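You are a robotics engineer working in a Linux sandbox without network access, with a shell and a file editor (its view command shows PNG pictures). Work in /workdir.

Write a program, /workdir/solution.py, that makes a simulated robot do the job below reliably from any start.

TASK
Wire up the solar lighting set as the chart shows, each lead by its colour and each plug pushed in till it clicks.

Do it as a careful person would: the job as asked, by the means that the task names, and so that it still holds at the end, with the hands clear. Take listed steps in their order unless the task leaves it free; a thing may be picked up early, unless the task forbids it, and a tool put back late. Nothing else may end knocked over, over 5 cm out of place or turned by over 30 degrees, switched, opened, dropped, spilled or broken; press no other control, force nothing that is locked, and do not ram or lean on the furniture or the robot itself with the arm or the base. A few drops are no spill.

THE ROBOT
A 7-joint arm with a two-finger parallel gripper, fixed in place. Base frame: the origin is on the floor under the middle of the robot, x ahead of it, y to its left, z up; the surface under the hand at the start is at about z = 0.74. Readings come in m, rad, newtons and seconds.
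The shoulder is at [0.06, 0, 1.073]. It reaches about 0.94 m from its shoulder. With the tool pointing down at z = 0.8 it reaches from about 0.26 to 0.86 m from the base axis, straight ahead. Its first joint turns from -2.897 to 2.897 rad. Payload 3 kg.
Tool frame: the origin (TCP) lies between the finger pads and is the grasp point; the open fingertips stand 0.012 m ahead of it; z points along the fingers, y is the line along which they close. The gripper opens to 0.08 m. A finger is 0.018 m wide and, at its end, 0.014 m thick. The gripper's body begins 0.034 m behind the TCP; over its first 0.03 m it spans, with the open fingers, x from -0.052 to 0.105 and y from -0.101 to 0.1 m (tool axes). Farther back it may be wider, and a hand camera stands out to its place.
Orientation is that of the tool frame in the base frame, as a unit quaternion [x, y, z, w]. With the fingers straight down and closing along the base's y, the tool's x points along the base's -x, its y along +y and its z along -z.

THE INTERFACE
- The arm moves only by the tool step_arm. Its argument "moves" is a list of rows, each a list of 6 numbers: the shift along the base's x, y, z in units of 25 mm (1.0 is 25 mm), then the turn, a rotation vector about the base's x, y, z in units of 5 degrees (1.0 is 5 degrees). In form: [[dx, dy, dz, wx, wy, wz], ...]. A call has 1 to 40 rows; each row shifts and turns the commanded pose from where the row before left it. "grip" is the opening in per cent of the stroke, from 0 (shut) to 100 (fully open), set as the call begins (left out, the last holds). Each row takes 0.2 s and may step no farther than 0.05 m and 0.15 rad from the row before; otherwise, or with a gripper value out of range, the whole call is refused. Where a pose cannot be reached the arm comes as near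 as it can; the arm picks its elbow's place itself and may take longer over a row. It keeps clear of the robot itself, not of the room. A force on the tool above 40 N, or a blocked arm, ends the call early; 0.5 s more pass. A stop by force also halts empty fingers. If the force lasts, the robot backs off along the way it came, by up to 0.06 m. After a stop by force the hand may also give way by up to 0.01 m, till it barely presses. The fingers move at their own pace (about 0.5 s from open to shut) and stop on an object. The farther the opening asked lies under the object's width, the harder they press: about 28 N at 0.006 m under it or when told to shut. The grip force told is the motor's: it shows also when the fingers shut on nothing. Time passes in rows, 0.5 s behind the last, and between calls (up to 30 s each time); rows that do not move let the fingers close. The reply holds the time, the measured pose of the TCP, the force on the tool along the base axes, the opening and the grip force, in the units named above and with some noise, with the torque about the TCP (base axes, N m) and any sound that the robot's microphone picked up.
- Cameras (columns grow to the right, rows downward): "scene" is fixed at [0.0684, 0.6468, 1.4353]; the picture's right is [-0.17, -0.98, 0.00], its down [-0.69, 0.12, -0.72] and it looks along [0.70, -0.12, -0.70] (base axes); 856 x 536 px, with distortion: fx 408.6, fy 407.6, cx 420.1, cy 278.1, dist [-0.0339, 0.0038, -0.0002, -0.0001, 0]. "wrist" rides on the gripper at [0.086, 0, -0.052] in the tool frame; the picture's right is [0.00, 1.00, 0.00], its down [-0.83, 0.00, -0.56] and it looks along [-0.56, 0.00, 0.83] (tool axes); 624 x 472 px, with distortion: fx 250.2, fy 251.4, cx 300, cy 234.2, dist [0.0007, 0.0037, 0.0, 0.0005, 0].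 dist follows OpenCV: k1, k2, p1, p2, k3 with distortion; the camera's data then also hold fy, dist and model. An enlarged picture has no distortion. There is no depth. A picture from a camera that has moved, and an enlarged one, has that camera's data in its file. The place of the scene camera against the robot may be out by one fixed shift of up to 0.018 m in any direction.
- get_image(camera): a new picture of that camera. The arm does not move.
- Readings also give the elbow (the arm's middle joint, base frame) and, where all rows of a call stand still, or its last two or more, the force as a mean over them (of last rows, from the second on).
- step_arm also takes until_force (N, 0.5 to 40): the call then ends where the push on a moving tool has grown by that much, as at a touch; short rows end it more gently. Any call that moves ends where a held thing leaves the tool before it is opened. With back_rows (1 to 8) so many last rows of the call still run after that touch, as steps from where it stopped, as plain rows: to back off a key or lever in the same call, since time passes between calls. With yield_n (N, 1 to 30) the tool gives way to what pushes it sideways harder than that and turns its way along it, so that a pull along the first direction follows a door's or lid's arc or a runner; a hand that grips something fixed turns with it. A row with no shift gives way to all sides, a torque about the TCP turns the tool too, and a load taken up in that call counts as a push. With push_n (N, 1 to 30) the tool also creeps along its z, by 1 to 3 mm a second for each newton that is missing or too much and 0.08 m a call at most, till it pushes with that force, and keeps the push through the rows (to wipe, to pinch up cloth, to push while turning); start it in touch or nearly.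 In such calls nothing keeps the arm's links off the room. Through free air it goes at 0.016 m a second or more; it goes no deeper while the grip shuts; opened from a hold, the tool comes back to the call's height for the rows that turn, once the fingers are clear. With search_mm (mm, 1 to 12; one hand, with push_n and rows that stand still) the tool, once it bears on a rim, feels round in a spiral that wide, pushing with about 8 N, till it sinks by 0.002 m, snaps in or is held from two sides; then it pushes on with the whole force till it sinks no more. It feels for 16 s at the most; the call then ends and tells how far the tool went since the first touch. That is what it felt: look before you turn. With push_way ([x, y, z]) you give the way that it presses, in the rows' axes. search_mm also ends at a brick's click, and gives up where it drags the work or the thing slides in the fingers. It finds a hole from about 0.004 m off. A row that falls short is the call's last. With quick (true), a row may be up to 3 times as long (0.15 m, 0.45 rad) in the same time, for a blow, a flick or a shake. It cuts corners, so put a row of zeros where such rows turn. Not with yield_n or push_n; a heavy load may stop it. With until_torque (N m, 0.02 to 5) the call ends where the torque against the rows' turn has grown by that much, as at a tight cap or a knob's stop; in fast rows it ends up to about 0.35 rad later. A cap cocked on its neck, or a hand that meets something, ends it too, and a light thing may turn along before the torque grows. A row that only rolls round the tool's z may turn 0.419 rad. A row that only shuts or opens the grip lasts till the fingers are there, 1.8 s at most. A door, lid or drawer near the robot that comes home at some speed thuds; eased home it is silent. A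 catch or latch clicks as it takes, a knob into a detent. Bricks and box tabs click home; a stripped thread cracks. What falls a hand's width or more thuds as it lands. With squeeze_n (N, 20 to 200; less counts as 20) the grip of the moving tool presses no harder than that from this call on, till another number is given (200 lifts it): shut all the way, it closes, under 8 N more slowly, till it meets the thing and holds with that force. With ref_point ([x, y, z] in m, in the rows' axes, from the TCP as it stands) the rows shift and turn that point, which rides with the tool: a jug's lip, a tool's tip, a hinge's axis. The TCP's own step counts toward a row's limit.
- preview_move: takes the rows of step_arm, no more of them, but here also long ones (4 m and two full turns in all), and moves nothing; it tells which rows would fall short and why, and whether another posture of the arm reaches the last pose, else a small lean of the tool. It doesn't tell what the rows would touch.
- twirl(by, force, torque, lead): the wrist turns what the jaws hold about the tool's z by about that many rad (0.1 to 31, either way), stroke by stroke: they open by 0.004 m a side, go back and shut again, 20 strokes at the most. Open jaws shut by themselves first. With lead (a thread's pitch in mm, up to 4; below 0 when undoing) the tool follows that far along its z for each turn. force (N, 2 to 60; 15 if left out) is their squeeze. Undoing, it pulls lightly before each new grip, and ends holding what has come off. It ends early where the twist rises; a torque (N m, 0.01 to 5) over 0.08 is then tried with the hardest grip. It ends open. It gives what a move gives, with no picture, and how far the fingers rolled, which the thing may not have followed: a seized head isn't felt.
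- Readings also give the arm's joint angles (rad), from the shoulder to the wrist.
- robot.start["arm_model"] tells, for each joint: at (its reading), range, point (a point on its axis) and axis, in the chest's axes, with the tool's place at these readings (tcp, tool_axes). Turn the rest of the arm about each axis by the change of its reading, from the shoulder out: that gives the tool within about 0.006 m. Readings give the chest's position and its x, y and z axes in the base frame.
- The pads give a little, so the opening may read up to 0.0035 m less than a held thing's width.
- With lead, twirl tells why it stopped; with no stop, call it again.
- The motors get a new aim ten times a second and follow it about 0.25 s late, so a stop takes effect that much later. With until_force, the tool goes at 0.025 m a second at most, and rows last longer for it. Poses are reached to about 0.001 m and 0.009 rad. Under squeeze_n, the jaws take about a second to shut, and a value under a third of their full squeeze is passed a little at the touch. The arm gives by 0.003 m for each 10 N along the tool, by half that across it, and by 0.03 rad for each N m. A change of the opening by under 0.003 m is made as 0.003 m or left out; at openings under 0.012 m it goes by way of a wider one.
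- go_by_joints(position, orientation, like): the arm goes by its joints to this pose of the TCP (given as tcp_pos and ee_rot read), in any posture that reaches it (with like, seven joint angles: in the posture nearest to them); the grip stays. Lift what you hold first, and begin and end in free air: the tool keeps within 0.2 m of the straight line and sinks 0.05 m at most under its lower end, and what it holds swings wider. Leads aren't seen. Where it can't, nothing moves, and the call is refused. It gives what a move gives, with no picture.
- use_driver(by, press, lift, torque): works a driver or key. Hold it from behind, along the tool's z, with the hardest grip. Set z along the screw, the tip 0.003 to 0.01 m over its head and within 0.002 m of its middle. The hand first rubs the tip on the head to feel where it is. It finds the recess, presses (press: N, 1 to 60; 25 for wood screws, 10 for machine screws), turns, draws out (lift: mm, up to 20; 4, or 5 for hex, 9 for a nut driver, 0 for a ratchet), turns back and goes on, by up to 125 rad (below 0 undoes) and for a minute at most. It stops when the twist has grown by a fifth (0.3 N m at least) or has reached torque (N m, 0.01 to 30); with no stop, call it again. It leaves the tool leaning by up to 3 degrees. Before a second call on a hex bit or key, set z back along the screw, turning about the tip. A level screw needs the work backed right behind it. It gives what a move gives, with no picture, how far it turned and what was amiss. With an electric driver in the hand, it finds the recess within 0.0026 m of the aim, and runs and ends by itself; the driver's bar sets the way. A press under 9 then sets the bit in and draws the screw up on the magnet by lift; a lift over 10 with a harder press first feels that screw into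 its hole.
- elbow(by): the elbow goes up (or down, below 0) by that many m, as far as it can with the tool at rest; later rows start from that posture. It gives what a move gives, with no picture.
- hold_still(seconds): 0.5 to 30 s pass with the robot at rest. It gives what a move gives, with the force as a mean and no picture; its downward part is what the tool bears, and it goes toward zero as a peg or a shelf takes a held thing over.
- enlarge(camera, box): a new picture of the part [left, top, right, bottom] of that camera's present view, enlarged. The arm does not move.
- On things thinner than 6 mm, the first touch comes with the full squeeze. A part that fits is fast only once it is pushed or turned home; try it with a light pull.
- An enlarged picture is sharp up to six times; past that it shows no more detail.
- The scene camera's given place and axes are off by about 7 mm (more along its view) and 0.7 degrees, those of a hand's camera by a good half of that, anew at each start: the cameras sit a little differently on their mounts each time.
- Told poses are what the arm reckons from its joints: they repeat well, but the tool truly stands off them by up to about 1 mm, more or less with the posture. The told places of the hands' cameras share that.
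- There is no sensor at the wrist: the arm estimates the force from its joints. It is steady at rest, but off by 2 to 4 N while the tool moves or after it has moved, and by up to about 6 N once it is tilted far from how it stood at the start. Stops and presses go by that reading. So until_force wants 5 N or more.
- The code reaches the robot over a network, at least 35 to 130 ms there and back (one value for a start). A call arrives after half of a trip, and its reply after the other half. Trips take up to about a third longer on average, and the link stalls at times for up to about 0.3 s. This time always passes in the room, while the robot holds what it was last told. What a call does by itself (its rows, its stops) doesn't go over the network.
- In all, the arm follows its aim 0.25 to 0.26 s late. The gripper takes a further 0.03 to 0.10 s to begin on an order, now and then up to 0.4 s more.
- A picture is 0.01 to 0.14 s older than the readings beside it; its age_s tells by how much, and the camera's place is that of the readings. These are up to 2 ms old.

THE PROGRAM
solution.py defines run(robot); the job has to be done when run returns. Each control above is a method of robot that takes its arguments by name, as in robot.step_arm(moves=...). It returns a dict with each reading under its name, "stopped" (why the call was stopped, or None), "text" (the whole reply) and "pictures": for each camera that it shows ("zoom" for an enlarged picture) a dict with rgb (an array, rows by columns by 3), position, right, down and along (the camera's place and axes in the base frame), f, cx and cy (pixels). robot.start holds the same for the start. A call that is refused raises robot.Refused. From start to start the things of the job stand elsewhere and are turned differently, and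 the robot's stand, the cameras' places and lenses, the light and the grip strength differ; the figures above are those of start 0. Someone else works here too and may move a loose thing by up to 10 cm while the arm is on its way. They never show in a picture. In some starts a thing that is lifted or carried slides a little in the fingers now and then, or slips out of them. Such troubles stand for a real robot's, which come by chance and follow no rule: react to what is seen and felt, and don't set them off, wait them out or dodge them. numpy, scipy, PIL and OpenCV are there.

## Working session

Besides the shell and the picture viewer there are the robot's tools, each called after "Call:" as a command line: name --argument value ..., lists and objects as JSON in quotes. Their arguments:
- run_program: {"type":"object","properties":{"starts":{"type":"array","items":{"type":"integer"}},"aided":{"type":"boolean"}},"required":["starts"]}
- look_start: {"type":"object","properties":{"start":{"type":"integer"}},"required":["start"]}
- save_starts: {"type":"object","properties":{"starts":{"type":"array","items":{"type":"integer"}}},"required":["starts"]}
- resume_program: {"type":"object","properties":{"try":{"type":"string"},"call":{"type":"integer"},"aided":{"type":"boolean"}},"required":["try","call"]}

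Start 0 reads:
t: 0.0
tcp_pos: [0.3832, 0.1024, 1.102]
ee_rot: [0.0, 1.0, 0.0, 0.0]
ft_force: [0.0, 0.0, 0.0]
wrist_torque: [0.0, 0.0, 0.0]
gripper_width: 0.0799
grasp_force: 0.0
joint angles: [0.346, -0.689, -0.033, 2.625, -0.023, 1.204, 0.326]
elbow: [-0.0681, -0.049, 1.3693]
chest position: [0.0001, 0.0001, 1.0732]
chest axes: [[1.0, 0.0, 0.0], [0.0, 1.0, 0.0], [0.0, 0.0, 1.0]]
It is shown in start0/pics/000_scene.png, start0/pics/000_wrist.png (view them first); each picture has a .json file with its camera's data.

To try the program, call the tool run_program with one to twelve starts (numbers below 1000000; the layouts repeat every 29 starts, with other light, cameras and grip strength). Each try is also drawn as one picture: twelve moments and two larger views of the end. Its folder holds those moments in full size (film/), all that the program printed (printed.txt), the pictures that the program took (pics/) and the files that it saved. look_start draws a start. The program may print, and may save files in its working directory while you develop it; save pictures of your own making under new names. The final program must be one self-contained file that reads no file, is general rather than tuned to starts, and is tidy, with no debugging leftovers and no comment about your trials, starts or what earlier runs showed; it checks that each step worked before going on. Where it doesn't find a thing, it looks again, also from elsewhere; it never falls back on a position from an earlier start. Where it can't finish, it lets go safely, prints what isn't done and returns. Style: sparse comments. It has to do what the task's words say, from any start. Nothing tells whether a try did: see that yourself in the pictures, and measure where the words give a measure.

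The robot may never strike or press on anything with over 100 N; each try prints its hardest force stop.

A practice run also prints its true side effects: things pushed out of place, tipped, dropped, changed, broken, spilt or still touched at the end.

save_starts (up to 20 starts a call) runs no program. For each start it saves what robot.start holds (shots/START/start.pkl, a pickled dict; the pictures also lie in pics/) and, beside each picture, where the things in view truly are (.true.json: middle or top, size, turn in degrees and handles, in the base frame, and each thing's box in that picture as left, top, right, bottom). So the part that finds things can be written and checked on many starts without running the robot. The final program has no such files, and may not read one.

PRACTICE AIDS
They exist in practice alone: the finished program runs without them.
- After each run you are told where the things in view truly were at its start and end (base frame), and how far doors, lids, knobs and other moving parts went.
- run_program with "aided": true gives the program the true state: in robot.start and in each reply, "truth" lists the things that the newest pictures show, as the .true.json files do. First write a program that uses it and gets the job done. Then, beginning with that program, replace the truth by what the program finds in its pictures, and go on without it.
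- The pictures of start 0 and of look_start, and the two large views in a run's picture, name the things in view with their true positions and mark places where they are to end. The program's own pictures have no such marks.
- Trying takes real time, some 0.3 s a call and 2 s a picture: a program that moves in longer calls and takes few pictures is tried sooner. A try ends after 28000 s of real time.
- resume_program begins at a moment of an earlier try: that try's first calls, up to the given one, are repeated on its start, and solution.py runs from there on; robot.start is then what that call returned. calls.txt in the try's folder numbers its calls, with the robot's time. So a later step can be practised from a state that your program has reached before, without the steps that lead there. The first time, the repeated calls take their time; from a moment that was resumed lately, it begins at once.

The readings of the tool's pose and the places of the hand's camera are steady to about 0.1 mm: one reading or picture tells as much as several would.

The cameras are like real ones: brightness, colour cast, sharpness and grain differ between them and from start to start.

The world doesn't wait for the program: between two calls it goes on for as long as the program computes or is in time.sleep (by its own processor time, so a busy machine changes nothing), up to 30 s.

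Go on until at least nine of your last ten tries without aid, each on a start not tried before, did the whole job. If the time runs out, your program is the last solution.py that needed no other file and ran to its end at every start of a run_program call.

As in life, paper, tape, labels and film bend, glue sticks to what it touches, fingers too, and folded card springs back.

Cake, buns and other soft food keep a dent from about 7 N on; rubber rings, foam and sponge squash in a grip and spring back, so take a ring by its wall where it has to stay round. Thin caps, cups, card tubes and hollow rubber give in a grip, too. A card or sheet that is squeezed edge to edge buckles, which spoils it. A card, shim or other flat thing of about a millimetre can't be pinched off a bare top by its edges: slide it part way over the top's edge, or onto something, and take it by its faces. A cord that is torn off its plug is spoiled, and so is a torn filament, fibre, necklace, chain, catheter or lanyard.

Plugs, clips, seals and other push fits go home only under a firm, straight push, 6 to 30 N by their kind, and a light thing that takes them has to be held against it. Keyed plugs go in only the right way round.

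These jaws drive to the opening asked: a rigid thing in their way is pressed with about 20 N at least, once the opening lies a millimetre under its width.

```bash
cd /workdir; ls -laR . | head -50; cat start0/pics/*.json; nproc; free -g; python3 -V; pip list 2>/dev/null | head -50
```

```text
.:
total 16
drwxr-xr-x  4 agent agent 4096 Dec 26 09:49 .
drwxr-xr-x 22 root  root  4096 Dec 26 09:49 ..
drwxr-xr-x  2 agent agent 4096 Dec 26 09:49 pics
drwxr-xr-x  3 agent agent 4096 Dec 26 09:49 start0

./pics:
total 8
drwxr-xr-x 2 agent agent 4096 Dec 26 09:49 .
drwxr-xr-x 4 agent agent 4096 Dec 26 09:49 ..

./start0:
total 12
drwxr-xr-x 3 agent agent 4096 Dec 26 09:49 .
drwxr-xr-x 4 agent agent 4096 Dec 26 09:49 ..
drwxr-xr-x 2 agent agent 4096 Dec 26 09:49 pics

./start0/pics:
total 940
drwxr-xr-x 2 agent agent   4096 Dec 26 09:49 .
drwxr-xr-x 3 agent agent   4096 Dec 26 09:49 ..
-rw-r--r-- 1 agent agent    279 Jan  1  1970 000_scene.json
-rw-r--r-- 1 agent agent 575980 Jan  1  1970 000_scene.png
-rw-r--r-- 1 agent agent    269 Jan  1  1970 000_wrist.json
-rw-r--r-- 1 agent agent 365330 Jan  1  1970 000_wrist.png
{"position": [0.0684, 0.6468, 1.4353], "right": [-0.1743, -0.9847, 0.0], "down": [-0.6878, 0.1218, -0.7156], "along": [0.7046, -0.1247, -0.6985], "f": 408.6, "cx": 420.1, "cy": 278.1, "fy": 407.6, "dist": [-0.0339, 0.0038, -0.0002, -0.0001, 0], "model": "radial", "age_s": 0.028}{"position": [0.2971, 0.1019, 1.1521], "right": [-0.0015, 1.0, -0.0025], "down": [0.8265, 0.0026, 0.563], "along": [0.563, -0.0012, -0.8265], "f": 250.2, "cx": 300.0, "cy": 234.2, "fy": 251.4, "dist": [0.0007, 0.0037, 0.0, 0.0005, 0], "model": "radial", "age_s": 0.022}2
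               total        used        free      shared  buff/cache   available
Mem:               3           0           3           0           0           3
Swap:              0           0           0
Python 3.13.15
```

View /workdir/start0/pics/000_scene.png

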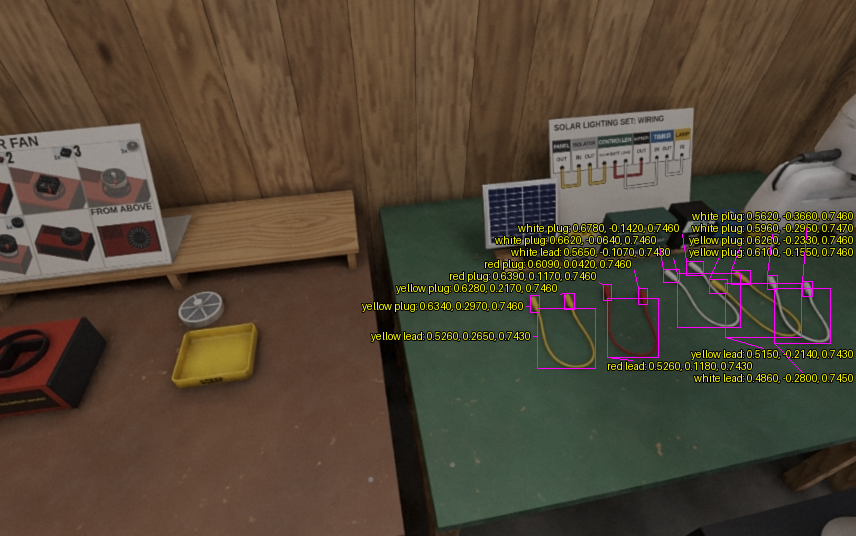

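View /workdir/start0/pics/000_wrist.png

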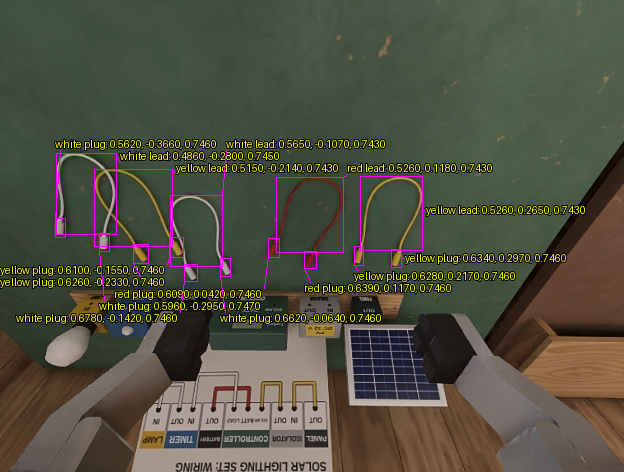

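Call:
save_starts --starts '[0,1,2,3,4,5,6,7,8,9,10,11,12,13,14,15,16,17,18,19]'

```text
shots/0: start.pkl, pics/000_scene.true.json, pics/000_wrist.true.json
shots/1: start.pkl, pics/000_scene.true.json, pics/000_wrist.true.json
shots/2: start.pkl, pics/000_scene.true.json, pics/000_wrist.true.json
shots/3: start.pkl, pics/000_scene.true.json, pics/000_wrist.true.json
shots/4: start.pkl, pics/000_scene.true.json, pics/000_wrist.true.json
shots/5: start.pkl, pics/000_scene.true.json, pics/000_wrist.true.json
shots/6: start.pkl, pics/000_scene.true.json, pics/000_wrist.true.json
shots/7: start.pkl, pics/000_scene.true.json, pics/000_wrist.true.json
shots/8: start.pkl, pics/000_scene.true.json, pics/000_wrist.true.json
shots/9: start.pkl, pics/000_scene.true.json, pics/000_wrist.true.json
shots/10: start.pkl, pics/000_scene.true.json, pics/000_wrist.true.json
shots/11: start.pkl, pics/000_scene.true.json, pics/000_wrist.true.json
shots/12: start.pkl, pics/000_scene.true.json, pics/000_wrist.true.json
shots/13: start.pkl, pics/000_scene.true.json, pics/000_wrist.true.json
shots/14: start.pkl, pics/000_scene.true.json, pics/000_wrist.true.json
shots/15: start.pkl, pics/000_scene.true.json, pics/000_wrist.true.json
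shots/16: start.pkl, pics/000_scene.true.json, pics/000_wrist.true.json
shots/17: start.pkl, pics/000_scene.true.json, pics/000_wrist.true.json
shots/18: start.pkl, pics/000_scene.true.json, pics/000_wrist.true.json
shots/19: start.pkl, pics/000_scene.true.json, pics/000_wrist.true.json
```

Call:
look_start --start 1

```text
t: 0.0
tcp_pos: [0.4217, 0.0492, 1.0962]
ee_rot: [0.0, 1.0, 0.0, 0.0]
ft_force: [0.0, 0.0, 0.0]
wrist_torque: [0.0, 0.0, 0.0]
gripper_width: 0.0802
grasp_force: 0.0
joint angles: [0.124, -0.592, 0.01, 2.574, 0.007, 1.159, 0.129]
elbow: [-0.0469, -0.012, 1.3812]
chest position: [0.0001, -0.0001, 1.073]
chest axes: [[1.0, 0.0, 0.0], [0.0, 1.0, 0.0], [0.0, 0.0, 1.0]]
pictures: runs/002_start1/pics/000_scene.png, runs/002_start1/pics/000_wrist.png
```

```bash
cd /workdir; ls -R shots/0 runs; cat shots/0/pics/*.true.json; python3 -c "
import pickle
d=pickle.load(open('shots/0/start.pkl','rb'))
for k,v in d.items():
    if k=='pictures':
        for c,p in v.items(): print(c,{a:(b if a!='rgb' else b.shape) for a,b in p.items()})
    else: print(k,repr(v))
"; python3 -c "
import numpy,scipy,cv2,PIL;print(numpy.__version__,scipy.__version__,cv2.__version__,PIL.__version__)"; python3 -c "import matplotlib"; fc-list | head
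```

```text
runs:
002_start1

runs/002_start1:
pics

runs/002_start1/pics:
000_scene.json
000_scene.png
000_wrist.json
000_wrist.png

shots/0:
pics
start.pkl

shots/0/pics:
000_scene.json
000_scene.png
000_scene.true.json
000_wrist.json
000_wrist.png
000_wrist.true.json
{"time_s": 0.0, "things": [{"name": "yellow lead", "centre": [0.515, -0.214, 0.743], "corners": [[0.587, -0.159, 0.746], [0.458, -0.192, 0.742], [0.471, -0.257, 0.742], [0.604, -0.237, 0.746]], "top_z": 0.746, "box": [725, 283, 801, 337]}, {"name": "yellow plug", "centre": [0.61, -0.155, 0.746], "size": [0.013, 0.013, 0.048], "yaw": -78.0, "tilt": 90, "foot_top_z": [0.74, 0.753], "box": [709, 279, 727, 293]}, {"name": "yellow plug", "centre": [0.626, -0.233, 0.746], "size": [0.013, 0.013, 0.048], "yaw": -79.0, "tilt": 90, "foot_top_z": [0.74, 0.753], "box": [731, 270, 750, 284]}, {"name": "yellow lead", "centre": [0.526, 0.265, 0.743], "corners": [[0.478, 0.303, 0.742], [0.473, 0.236, 0.742], [0.605, 0.219, 0.746], [0.612, 0.298, 0.746]], "top_z": 0.746, "box": [537, 308, 595, 368]}, {"name": "yellow plug", "centre": [0.634, 0.297, 0.746], "size": [0.013, 0.013, 0.048], "yaw": -95.0, "tilt": 90, "foot_top_z": [0.74, 0.753], "box": [530, 295, 539, 312]}, {"name": "yellow plug", "centre": [0.628, 0.217, 0.746], "size": [0.013, 0.013, 0.048], "yaw": -95.0, "tilt": 90, "foot_top_z": [0.74, 0.753], "box": [564, 293, 574, 309]}, {"name": "red lead", "centre": [0.526, 0.118, 0.743], "corners": [[0.491, 0.168, 0.742], [0.467, 0.106, 0.742], [0.588, 0.051, 0.746], [0.618, 0.125, 0.746]], "top_z": 0.746, "box": [607, 298, 658, 357]}, {"name": "red plug", "centre": [0.639, 0.117, 0.746], "size": [0.013, 0.013, 0.048], "yaw": -112.0, "tilt": 90, "foot_top_z": [0.74, 0.753], "box": [603, 284, 611, 300]}, {"name": "red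 plug", "centre": [0.609, 0.042, 0.746], "size": [0.013, 0.013, 0.048], "yaw": -112.0, "tilt": 90, "foot_top_z": [0.74, 0.753], "box": [638, 288, 647, 304]}, {"name": "white lead", "centre": [0.486, -0.28, 0.745], "corners": [[0.456, -0.226, 0.747], [0.425, -0.28, 0.742], [0.542, -0.354, 0.746], [0.576, -0.285, 0.748]], "top_z": 0.748, "box": [774, 288, 830, 343]}, {"name": "white plug", "centre": [0.596, -0.295, 0.747], "size": [0.013, 0.013, 0.048], "yaw": -118.0, "tilt": 88, "foot_top_z": [0.739, 0.755], "box": [767, 275, 777, 289]}, {"name": "white plug", "centre": [0.562, -0.366, 0.746], "size": [0.013, 0.013, 0.048], "yaw": -121.0, "tilt": 90, "foot_top_z": [0.74, 0.753], "box": [802, 281, 812, 296]}, {"name": "white lead", "centre": [0.565, -0.107, 0.743], "corners": [[0.639, -0.069, 0.746], [0.508, -0.075, 0.742], [0.511, -0.133, 0.742], [0.655, -0.147, 0.746]], "top_z": 0.746, "box": [677, 273, 740, 327]}, {"name": "white plug", "centre": [0.662, -0.064, 0.746], "size": [0.013, 0.013, 0.048], "yaw": -79.0, "tilt": 90, "foot_top_z": [0.74, 0.753], "box": [663, 269, 679, 282]}, {"name": "white plug", "centre": [0.678, -0.142, 0.746], "size": [0.013, 0.013, 0.048], "yaw": -79.0, "tilt": 90, "foot_top_z": [0.74, 0.753], "box": [686, 261, 703, 275]}]}{"time_s": 0.0, "things": [{"name": "yellow lead", "centre": [0.515, -0.214, 0.743], "corners": [[0.587, -0.159, 0.746], [0.458, -0.192, 0.742], [0.471, -0.257, 0.742], [0.604, -0.237, 0.746]], "top_z": 0.746, "box": [94, 169, 172, 246]}, {"name": "yellow plug", "centre": [0.61, -0.155, 0.746], "size": [0.013, 0.013, 0.048], "yaw": -78.0, "tilt": 90, "foot_top_z": [0.74, 0.753], "box": [169, 237, 183, 257]}, {"name": "yellow plug", "centre": [0.626, -0.233, 0.746], "size": [0.013, 0.013, 0.048], "yaw": -79.0, "tilt": 90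, "foot_top_z": [0.74, 0.753], "box": [133, 244, 148, 263]}, {"name": "yellow lead", "centre": [0.526, 0.265, 0.743], "corners": [[0.478, 0.303, 0.742], [0.473, 0.236, 0.742], [0.605, 0.219, 0.746], [0.612, 0.298, 0.746]], "top_z": 0.746, "box": [360, 176, 422, 250]}, {"name": "yellow plug", "centre": [0.634, 0.297, 0.746], "size": [0.013, 0.013, 0.048], "yaw": -95.0, "tilt": 90, "foot_top_z": [0.74, 0.753], "box": [391, 249, 401, 267]}, {"name": "yellow plug", "centre": [0.628, 0.217, 0.746], "size": [0.013, 0.013, 0.048], "yaw": -95.0, "tilt": 90, "foot_top_z": [0.74, 0.753], "box": [354, 246, 363, 265]}, {"name": "red lead", "centre": [0.526, 0.118, 0.743], "corners": [[0.491, 0.168, 0.742], [0.467, 0.106, 0.742], [0.588, 0.051, 0.746], [0.618, 0.125, 0.746]], "top_z": 0.746, "box": [276, 177, 343, 252]}, {"name": "red plug", "centre": [0.639, 0.117, 0.746], "size": [0.013, 0.013, 0.048], "yaw": -112.0, "tilt": 90, "foot_top_z": [0.74, 0.753], "box": [304, 251, 316, 268]}, {"name": "red plug", "centre": [0.609, 0.042, 0.746], "size": [0.013, 0.013, 0.048], "yaw": -112.0, "tilt": 90, "foot_top_z": [0.74, 0.753], "box": [268, 238, 279, 257]}, {"name": "white lead", "centre": [0.486, -0.28, 0.745], "corners": [[0.456, -0.226, 0.747], [0.425, -0.28, 0.742], [0.542, -0.354, 0.746], [0.576, -0.285, 0.748]], "top_z": 0.748, "box": [56, 153, 116, 234]}, {"name": "white plug", "centre": [0.596, -0.295, 0.747], "size": [0.013, 0.013, 0.048], "yaw": -118.0, "tilt": 88, "foot_top_z": [0.739, 0.755], "box": [99, 233, 109, 251]}, {"name": "white plug", "centre": [0.562, -0.366, 0.746], "size": [0.013, 0.013, 0.048], "yaw": -121.0, "tilt": 90, "foot_top_z": [0.74, 0.753], "box": [55, 218, 65, 237]}, {"name": "white lead", "centre": [0.565, -0.107, 0.743], "corners": [[0.639, -0.069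, 0.746], [0.508, -0.075, 0.742], [0.511, -0.133, 0.742], [0.655, -0.147, 0.746]], "top_z": 0.746, "box": [170, 195, 222, 266]}, {"name": "white plug", "centre": [0.662, -0.064, 0.746], "size": [0.013, 0.013, 0.048], "yaw": -79.0, "tilt": 90, "foot_top_z": [0.74, 0.753], "box": [220, 258, 230, 276]}, {"name": "white plug", "centre": [0.678, -0.142, 0.746], "size": [0.013, 0.013, 0.048], "yaw": -79.0, "tilt": 90, "foot_top_z": [0.74, 0.753], "box": [184, 264, 197, 281]}]}stopped None
text 't: 0.0\ntcp_pos: [0.3832, 0.1024, 1.102]\nee_rot: [0.0, 1.0, 0.0, 0.0]\nft_force: [0.0, 0.0, 0.0]\nwrist_torque: [0.0, 0.0, 0.0]\ngripper_width: 0.0799\ngrasp_force: 0.0\njoint angles: [0.346, -0.689, -0.033, 2.625, -0.023, 1.204, 0.326]\nelbow: [-0.0681, -0.049, 1.3693]\nchest position: [0.0001, 0.0001, 1.0732]\nchest axes: [[1.0, 0.0, 0.0], [0.0, 1.0, 0.0], [0.0, 0.0, 1.0]]'
t 0.0
tcp_pos [0.3832, 0.1024, 1.102]
ee_rot [0.0, 1.0, 0.0, 0.0]
ft_force [0.0, 0.0, 0.0]
wrist_torque [0.0, 0.0, 0.0]
gripper_width 0.0799
grasp_force 0.0
joint angles [0.346, -0.689, -0.033, 2.625, -0.023, 1.204, 0.326]
elbow [-0.0681, -0.049, 1.3693]
chest position [0.0001, 0.0001, 1.0732]
chest axes [[1.0, 0.0, 0.0], [0.0, 1.0, 0.0], [0.0, 0.0, 1.0]]
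scene {'position': array([0.0684, 0.6468, 1.4353]), 'right': array([-0.1743, -0.9847,  0.    ]), 'down': array([-0.6878,  0.1218, -0.7156]), 'along': array([ 0.7046, -0.1247, -0.6985]), 'f': 408.6, 'cx': 420.1, 'cy': 278.1, 'fy': 407.6, 'dist': array([-0.0339,  0.0038, -0.0002, -0.0001,  0.    ]), 'model': 'radial', 'age_s': 0.028, 'rgb': (536, 856, 3)}
wrist {'position': array([0.2971, 0.1019, 1.1521]), 'right': array([-0.0015,  1.    , -0.0025]), 'down': array([0.8265, 0.0026, 0.563 ]), 'along': array([ 0.563 , -0.0012, -0.8265]), 'f': 250.2, 'cx': 300.0, 'cy': 234.2, 'fy': 251.4, 'dist': array([0.0007, 0.0037, 0.    , 0.0005, 0.    ]), 'model': 'radial', 'age_s': 0.022, 'rgb': (472, 624, 3)}
arm_model {'at': [0.34505, -0.68871, -0.03246, 2.6255, -0.02234, 1.20463, 0.32725], 'range': [[-2.86234, 2.86234], [-1.72788, 1.72788], [-2.86234, 2.86234], [0.10472, 3.03687], [-2.86234, 2.86234], [-0.57596, 3.12414], [-3.64774, 2.07694]], 'point': [[0.06, 0.0, 0.0], [0.06, 0.0, 0.0], [-0.129, -0.0679, 0.244], [-0.0682, -0.0489, 0.2964], [0.2998, 0.0743, 0.2359], [0.2998, 0.0743, 0.2359], [0.3831, 0.1026, 0.1289]], 'axis': [[0.0, 0.0, 1.0], [-0.3383, 0.9411, 0.0], [-0.5981, -0.215, 0.772], [-0.3145, 0.949, 0.0207], [0.884, 0.3007, -0.358], [-0.3221, 0.9467, -0.0003], [0.0001, -0.0003, -1.0]], 'slides': [False, False, False, False, False, False, False], 'tcp': [0.3831, 0.1026, 0.0289], 'tool_axes': [[-1.0, -0.0008, -0.0001], [-0.0008, 1.0, -0.0003], [0.0001, -0.0003, -1.0]]}
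2.3.5 1.16.1 4.12.0 12.3.0Traceback (most recent call last):
  File "<string>", line 1, in <module>
    import matplotlib
ModuleNotFoundError: No module named 'matplotlib'
bash: fc-list: command not found
```

View /workdir/runs/002_start1/pics/000_scene.png

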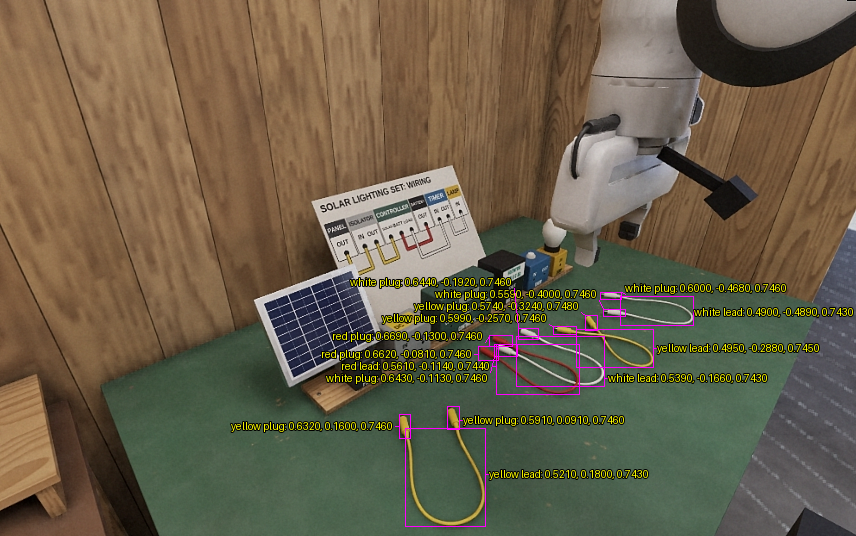

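View /workdir/runs/002_start1/pics/000_wrist.png

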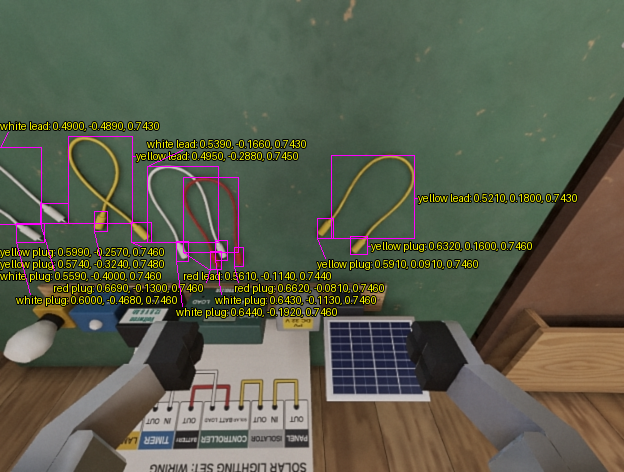

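Call:
save_starts --starts '[20,21,22,23,24,25,26,27,28]'

```text
shots/20: start.pkl, pics/000_scene.true.json, pics/000_wrist.true.json
shots/21: start.pkl, pics/000_scene.true.json, pics/000_wrist.true.json
shots/22: start.pkl, pics/000_scene.true.json, pics/000_wrist.true.json
shots/23: start.pkl, pics/000_scene.true.json, pics/000_wrist.true.json
shots/24: start.pkl, pics/000_scene.true.json, pics/000_wrist.true.json
shots/25: start.pkl, pics/000_scene.true.json, pics/000_wrist.true.json
shots/26: start.pkl, pics/000_scene.true.json, pics/000_wrist.true.json
shots/27: start.pkl, pics/000_scene.true.json, pics/000_wrist.true.json
shots/28: start.pkl, pics/000_scene.true.json, pics/000_wrist.true.json
```

```bash
cd /workdir; mkdir -p tmp; cat > mont.py <<'E'
import cv2,numpy as np,sys
def mont(ims,cols,out=None,scale=1):
    h=max(i.shape[0] for i in ims); w=max(i.shape[1] for i in ims)
    rows=(len(ims)+cols-1)//cols
    M=np.zeros((rows*h,cols*w,3),np.uint8)
    for k,i in enumerate(ims):
        r,c=divmod(k,cols); M[r*h:r*h+i.shape[0],c*w:c*w+i.shape[1]]=i
    if scale!=1: M=cv2.resize(M,None,fx=scale,fy=scale,interpolation=cv2.INTER_AREA if scale<1 else cv2.INTER_CUBIC)
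    if out: cv2.imwrite(out,M)
    return M
if __name__=='__main__':
    mont([cv2.imread(f) for f in sys.argv[4:]],int(sys.argv[2]),sys.argv[1],float(sys.argv[3]))
E
python3 - <<'E'
import cv2,numpy as np
from mont import mont
for a in range(0,20,10):
    ims=[]
    for s in range(a,a+10):
        i=cv2.imread(f'shots/{s}/pics/000_wrist.png')[::-1,::-1][:400].copy()
        cv2.putText(i,str(s),(5,30),0,1,(255,255,0),2); ims.append(i)
    mont(ims[:9],3,f'tmp/w{a}.png')
E
```

```text
(no output)
```

View /workdir/tmp/w0.png

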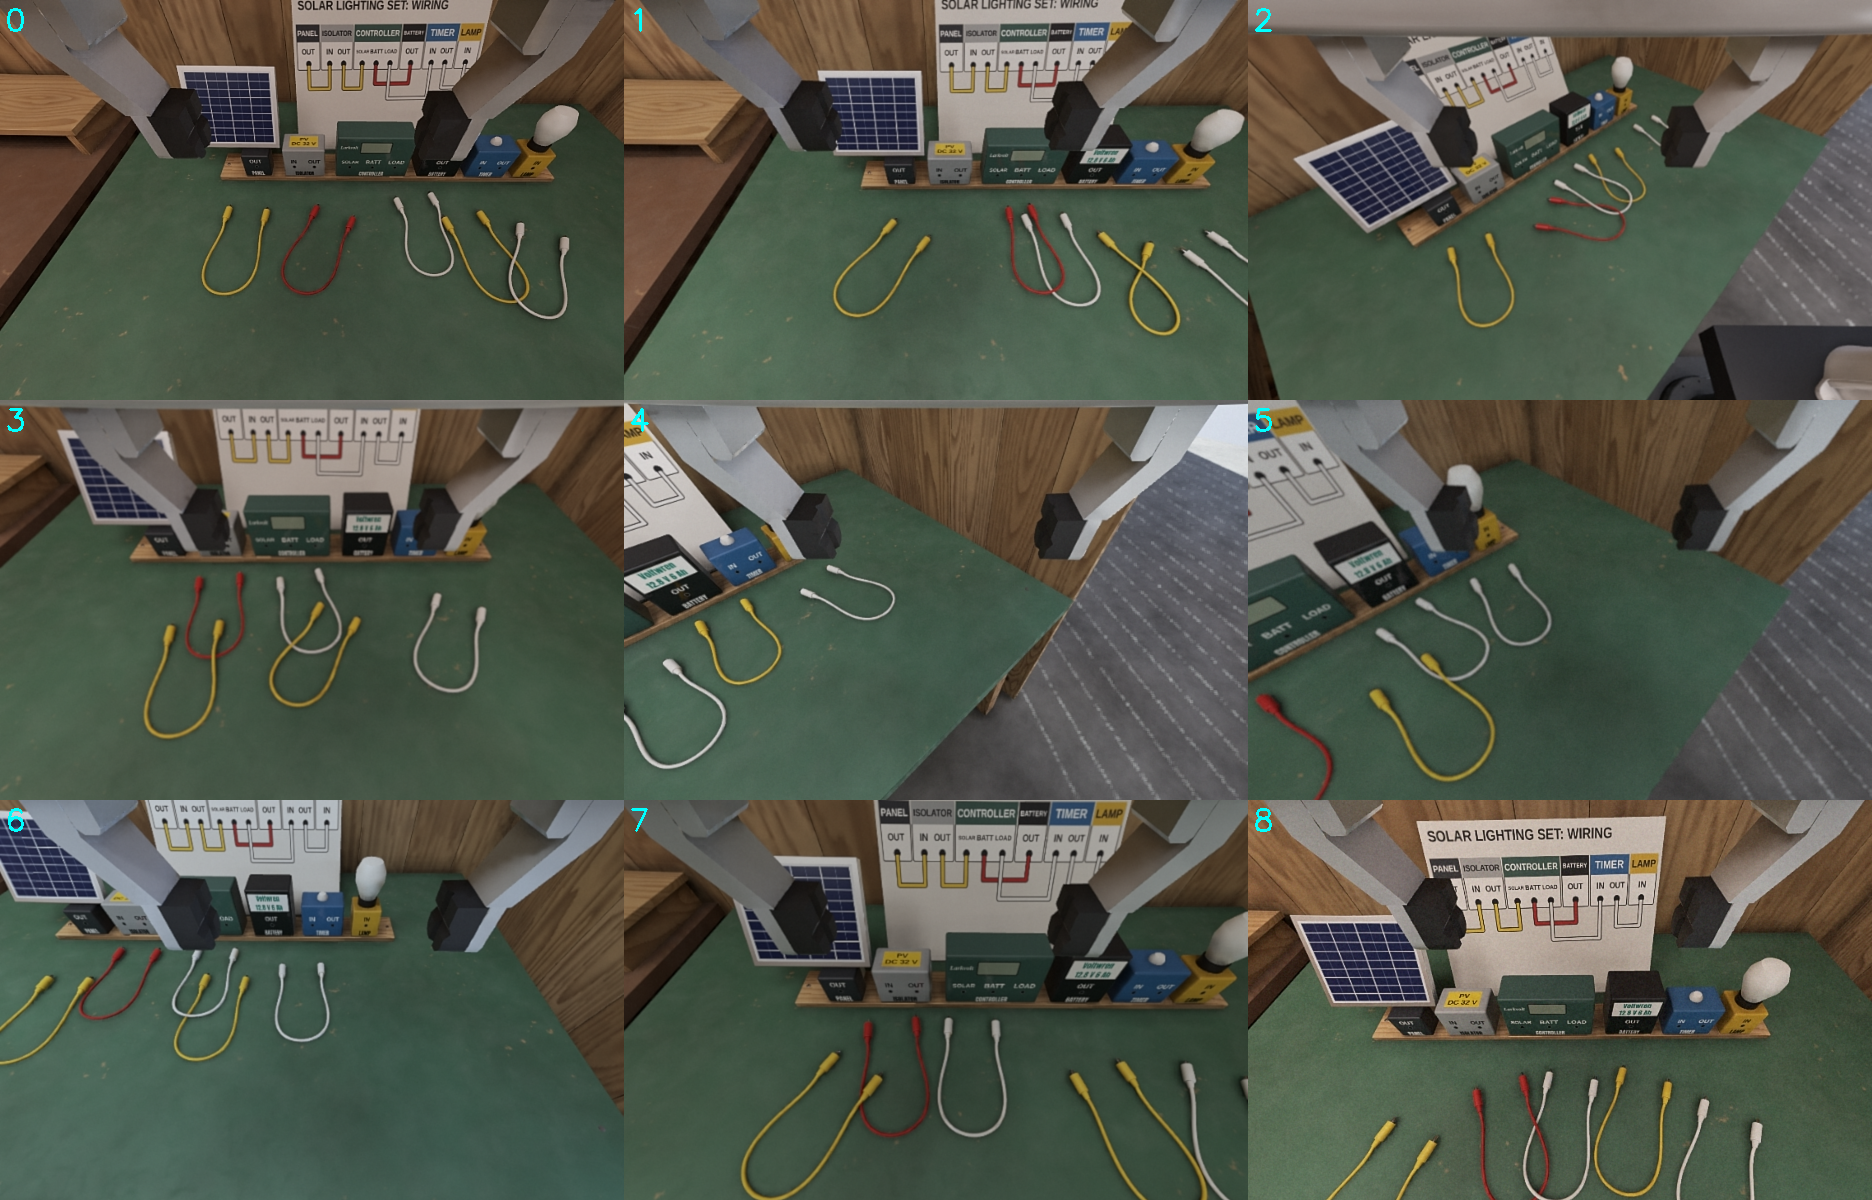

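View /workdir/tmp/w10.png

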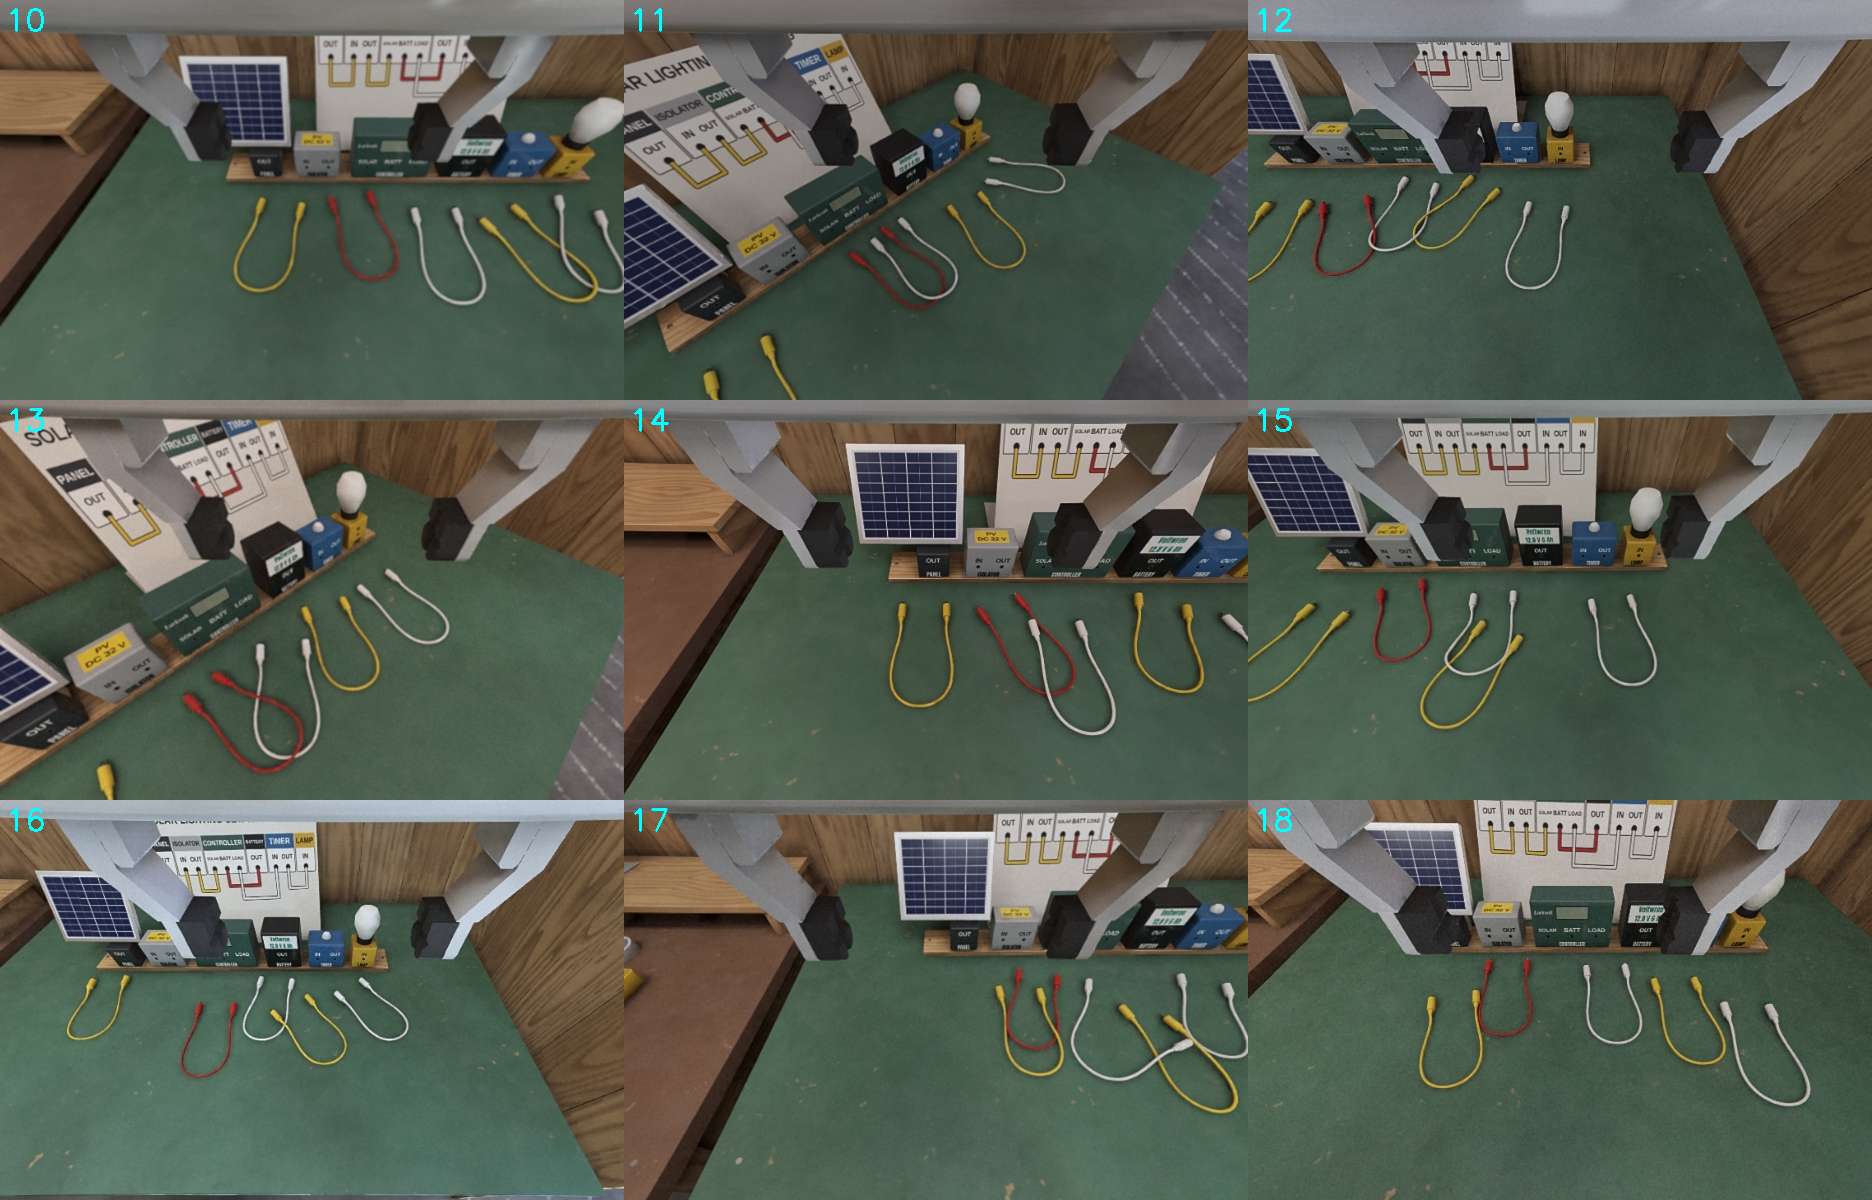

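```bash
cd /workdir; python3 - <<'E'
import cv2,numpy as np,json,pickle
from mont import mont
ims=[]
for s in [9,19]+list(range(20,29)):
    i=cv2.imread(f'shots/{s}/pics/000_wrist.png')[::-1,::-1][:400].copy()
    cv2.putText(i,str(s),(5,30),0,1,(255,255,0),2); ims.append(i)
mont(ims,3,f'tmp/w20.png')
for s in range(29):
    d=pickle.load(open(f'shots/{s}/start.pkl','rb'))
    w=d['pictures']['wrist'];sc=d['pictures']['scene']
    T={}
    for c in ('scene','wrist'):
        for t in json.load(open(f'shots/{s}/pics/000_{c}.true.json'))['things']:
            T[(t['name'],tuple(t['centre']))]=t
    P=np.array([t['centre'] for t in T.values() if 'plug' in t['name']])
    r=np.hypot(P[:,0]-.06,P[:,1])
    print(s,d['tcp_pos'],d['ee_rot'],'sh',d['chest position'][2],'f',w['f'],w['rgb'].shape,np.round(w['position']-d['tcp_pos'],3),np.round(w['along'],2),'n',len(P),'z',P[:,2].min(),P[:,2].max(),'r %.2f %.2f'%(r.min(),r.max()),set(t['name'] for t in T.values())-{'red plug','red lead','white plug','white lead','yellow plug','yellow lead'}, set(tuple(t['size']) for t in T.values() if 'size' in t))
E
```

```text
0 [0.3832, 0.1024, 1.102] [0.0, 1.0, 0.0, 0.0] sh 1.0732 f 250.2 (472, 624, 3) [-0.086 -0.001  0.05 ] [ 0.56 -0.   -0.83] n 10 z 0.746 0.747 r 0.55 0.65 set() {(0.013, 0.013, 0.048)}
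1 [0.4217, 0.0492, 1.0962] [0.0, 1.0, 0.0, 0.0] sh 1.073 f 250.2 (472, 624, 3) [-0.087 -0.     0.05 ] [ 0.56 -0.   -0.83] n 10 z 0.746 0.748 r 0.54 0.71 set() {(0.013, 0.013, 0.048)}
2 [0.13, 0.4637, 1.1333] [0.0, 1.0, 0.0, 0.0] sh 1.0729 f 250.2 (472, 624, 3) [-0.087  0.001  0.05 ] [ 0.56 -0.   -0.83] n 10 z 0.746 0.747 r 0.61 0.76 set() {(0.013, 0.013, 0.048)}
3 [0.3931, -0.125, 1.0435] [0.0, 1.0, 0.0, 0.0] sh 1.0731 f 250.2 (472, 624, 3) [-0.087 -0.001  0.051] [ 0.56 -0.   -0.83] n 10 z 0.746 0.747 r 0.50 0.66 set() {(0.013, 0.013, 0.048)}
4 [0.4304, -0.0335, 1.0672] [0.0, 1.0, 0.0, 0.0] sh 1.073 f 250.2 (472, 624, 3) [-0.086  0.001  0.05 ] [ 0.56 -0.   -0.83] n 10 z 0.746 0.746 r 0.62 0.78 set() {(0.013, 0.013, 0.048)}
5 [0.476, 0.0892, 1.0373] [0.002, 1.0, 0.0, 0.0] sh 1.0731 f 250.2 (472, 624, 3) [-0.086 -0.     0.05 ] [ 0.56 -0.   -0.83] n 10 z 0.746 0.747 r 0.58 0.75 set() {(0.013, 0.013, 0.048)}
6 [0.3119, -0.3733, 1.0506] [0.0, 1.0, 0.0, 0.0] sh 1.073 f 250.2 (472, 624, 3) [-0.087 -0.     0.051] [ 0.56  0.   -0.83] n 10 z 0.746 0.746 r 0.53 0.68 set() {(0.013, 0.013, 0.048)}
7 [0.5205, 0.0212, 1.0393] [0.0, 1.0, 0.0, -0.001] sh 1.0731 f 250.2 (472, 624, 3) [-0.086 -0.001  0.051] [ 0.56  0.   -0.83] n 10 z 0.746 0.747 r 0.54 0.67 set() {(0.013, 0.013, 0.048)}
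8 [0.4991, -0.0498, 1.1037] [0.0, 1.0, 0.001, 0.0] sh 1.073 f 250.2 (472, 624, 3) [-0.087  0.     0.051] [ 0.56 -0.   -0.83] n 10 z 0.746 0.747 r 0.46 0.56 set() {(0.013, 0.013, 0.048)}
9 [0.4863, -0.219, 1.1075] [0.0, 1.0, 0.0, 0.0] sh 1.073 f 250.2 (472, 624, 3) [-0.086 -0.001  0.051] [ 0.56 -0.   -0.83] n 10 z 0.746 0.747 r 0.58 0.79 set() {(0.013, 0.013, 0.048)}
10 [0.4305, 0.0784, 1.061] [0.0, 1.0, 0.0, 0.0] sh 1.0731 f 250.2 (472, 624, 3) [-0.086  0.001  0.05 ] [ 0.56 -0.   -0.83] n 10 z 0.746 0.746 r 0.59 0.73 set() {(0.013, 0.013, 0.048)}
11 [0.3414, 0.3609, 1.1127] [0.0, 1.0, 0.0, 0.0] sh 1.073 f 250.2 (472, 624, 3) [-0.085 -0.001  0.05 ] [ 0.56 -0.   -0.83] n 10 z 0.746 0.746 r 0.65 0.75 set() {(0.013, 0.013, 0.048)}
12 [0.3432, -0.3433, 1.0846] [0.0, 1.0, 0.0, 0.001] sh 1.0729 f 250.2 (472, 624, 3) [-0.086 -0.001  0.051] [ 0.56  0.   -0.83] n 10 z 0.746 0.747 r 0.57 0.63 set() {(0.013, 0.013, 0.048)}
13 [0.4276, 0.3375, 1.0659] [0.0, 1.0, 0.0, 0.0] sh 1.0729 f 250.2 (472, 624, 3) [-0.087  0.     0.05 ] [ 0.56 -0.   -0.83] n 10 z 0.746 0.747 r 0.63 0.73 set() {(0.013, 0.013, 0.048)}
14 [0.4519, 0.1692, 1.038] [0.001, 1.0, 0.0, -0.001] sh 1.0731 f 250.2 (472, 624, 3) [-0.087 -0.     0.05 ] [ 0.56 -0.   -0.83] n 10 z 0.746 0.746 r 0.56 0.71 set() {(0.013, 0.013, 0.048)}
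15 [0.3905, -0.2227, 1.0656] [0.001, 1.0, -0.001, 0.001] sh 1.0729 f 250.2 (472, 624, 3) [-0.086  0.     0.05 ] [ 0.56 -0.   -0.83] n 10 z 0.746 0.746 r 0.50 0.67 set() {(0.013, 0.013, 0.048)}
16 [0.3074, -0.4121, 1.1406] [0.0, 1.0, -0.001, 0.0] sh 1.0729 f 250.2 (472, 624, 3) [-0.087 -0.     0.05 ] [ 0.56 -0.   -0.83] n 10 z 0.746 0.747 r 0.55 0.81 set() {(0.013, 0.013, 0.048)}
17 [0.3541, 0.1317, 1.0512] [0.0, 1.0, 0.0, 0.0] sh 1.0731 f 250.2 (472, 624, 3) [-0.087  0.     0.05 ] [ 0.56 -0.   -0.83] n 10 z 0.746 0.748 r 0.51 0.70 set() {(0.013, 0.013, 0.048)}
18 [0.3577, -0.1555, 1.0436] [0.001, 1.0, -0.001, 0.0] sh 1.073 f 250.2 (472, 624, 3) [-0.087  0.001  0.05 ] [ 0.56 -0.   -0.83] n 10 z 0.746 0.746 r 0.53 0.72 set() {(0.013, 0.013, 0.048)}
19 [0.4767, 0.0915, 1.0637] [0.0, 1.0, 0.0, 0.0] sh 1.0731 f 250.2 (472, 624, 3) [-0.086  0.001  0.051] [ 0.56 -0.   -0.83] n 10 z 0.746 0.746 r 0.65 0.76 set() {(0.013, 0.013, 0.048)}
20 [0.3606, 0.1662, 1.131] [0.0, 1.0, 0.0, 0.0] sh 1.0731 f 250.2 (472, 624, 3) [-0.087 -0.     0.051] [ 0.56 -0.   -0.83] n 10 z 0.746 0.746 r 0.50 0.68 set() {(0.013, 0.013, 0.048)}
21 [0.4361, -0.0115, 1.0409] [0.001, 1.0, 0.0, 0.0] sh 1.073 f 250.2 (472, 624, 3) [-0.086  0.001  0.05 ] [ 0.56 -0.   -0.83] n 10 z 0.746 0.746 r 0.48 0.68 set() {(0.013, 0.013, 0.048)}
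22 [0.4186, 0.2448, 1.0351] [0.0, 1.0, 0.0, 0.0] sh 1.073 f 250.2 (472, 624, 3) [-0.087  0.001  0.05 ] [ 0.56 -0.   -0.83] n 10 z 0.746 0.747 r 0.48 0.75 set() {(0.013, 0.013, 0.048)}
23 [0.4044, 0.0958, 1.1173] [0.0, 1.0, 0.001, 0.001] sh 1.073 f 250.2 (472, 624, 3) [-0.087 -0.     0.05 ] [ 0.56  0.   -0.83] n 10 z 0.746 0.746 r 0.58 0.72 set() {(0.013, 0.013, 0.048)}
24 [0.4297, 0.2249, 1.0698] [0.0, 1.0, 0.0, 0.0] sh 1.073 f 250.2 (472, 624, 3) [-0.086  0.     0.051] [ 0.56 -0.   -0.83] n 10 z 0.746 0.746 r 0.49 0.63 set() {(0.013, 0.013, 0.048)}
25 [0.3509, 0.4364, 1.0533] [-0.001, 1.0, 0.0, 0.0] sh 1.0731 f 250.2 (472, 624, 3) [-0.086 -0.001  0.05 ] [ 0.56  0.   -0.83] n 10 z 0.746 0.747 r 0.58 0.72 set() {(0.013, 0.013, 0.048)}
26 [0.4005, 0.0898, 1.1021] [0.0, 1.0, 0.0, 0.0] sh 1.073 f 250.2 (472, 624, 3) [-0.086 -0.     0.051] [ 0.56 -0.   -0.83] n 10 z 0.746 0.75 r 0.64 0.79 set() {(0.013, 0.013, 0.048)}
27 [0.4547, -0.2201, 1.1053] [0.0, 1.0, 0.0, 0.0] sh 1.073 f 250.2 (472, 624, 3) [-0.086 -0.     0.05 ] [ 0.56  0.   -0.83] n 10 z 0.746 0.747 r 0.51 0.78 set() {(0.013, 0.013, 0.048)}
28 [0.404, 0.0613, 1.0819] [0.0, 1.0, 0.0, 0.0] sh 1.073 f 250.2 (472, 624, 3) [-0.086 -0.     0.051] [ 0.56  0.   -0.83] n 10 z 0.746 0.746 r 0.51 0.72 set() {(0.013, 0.013, 0.048)}
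```

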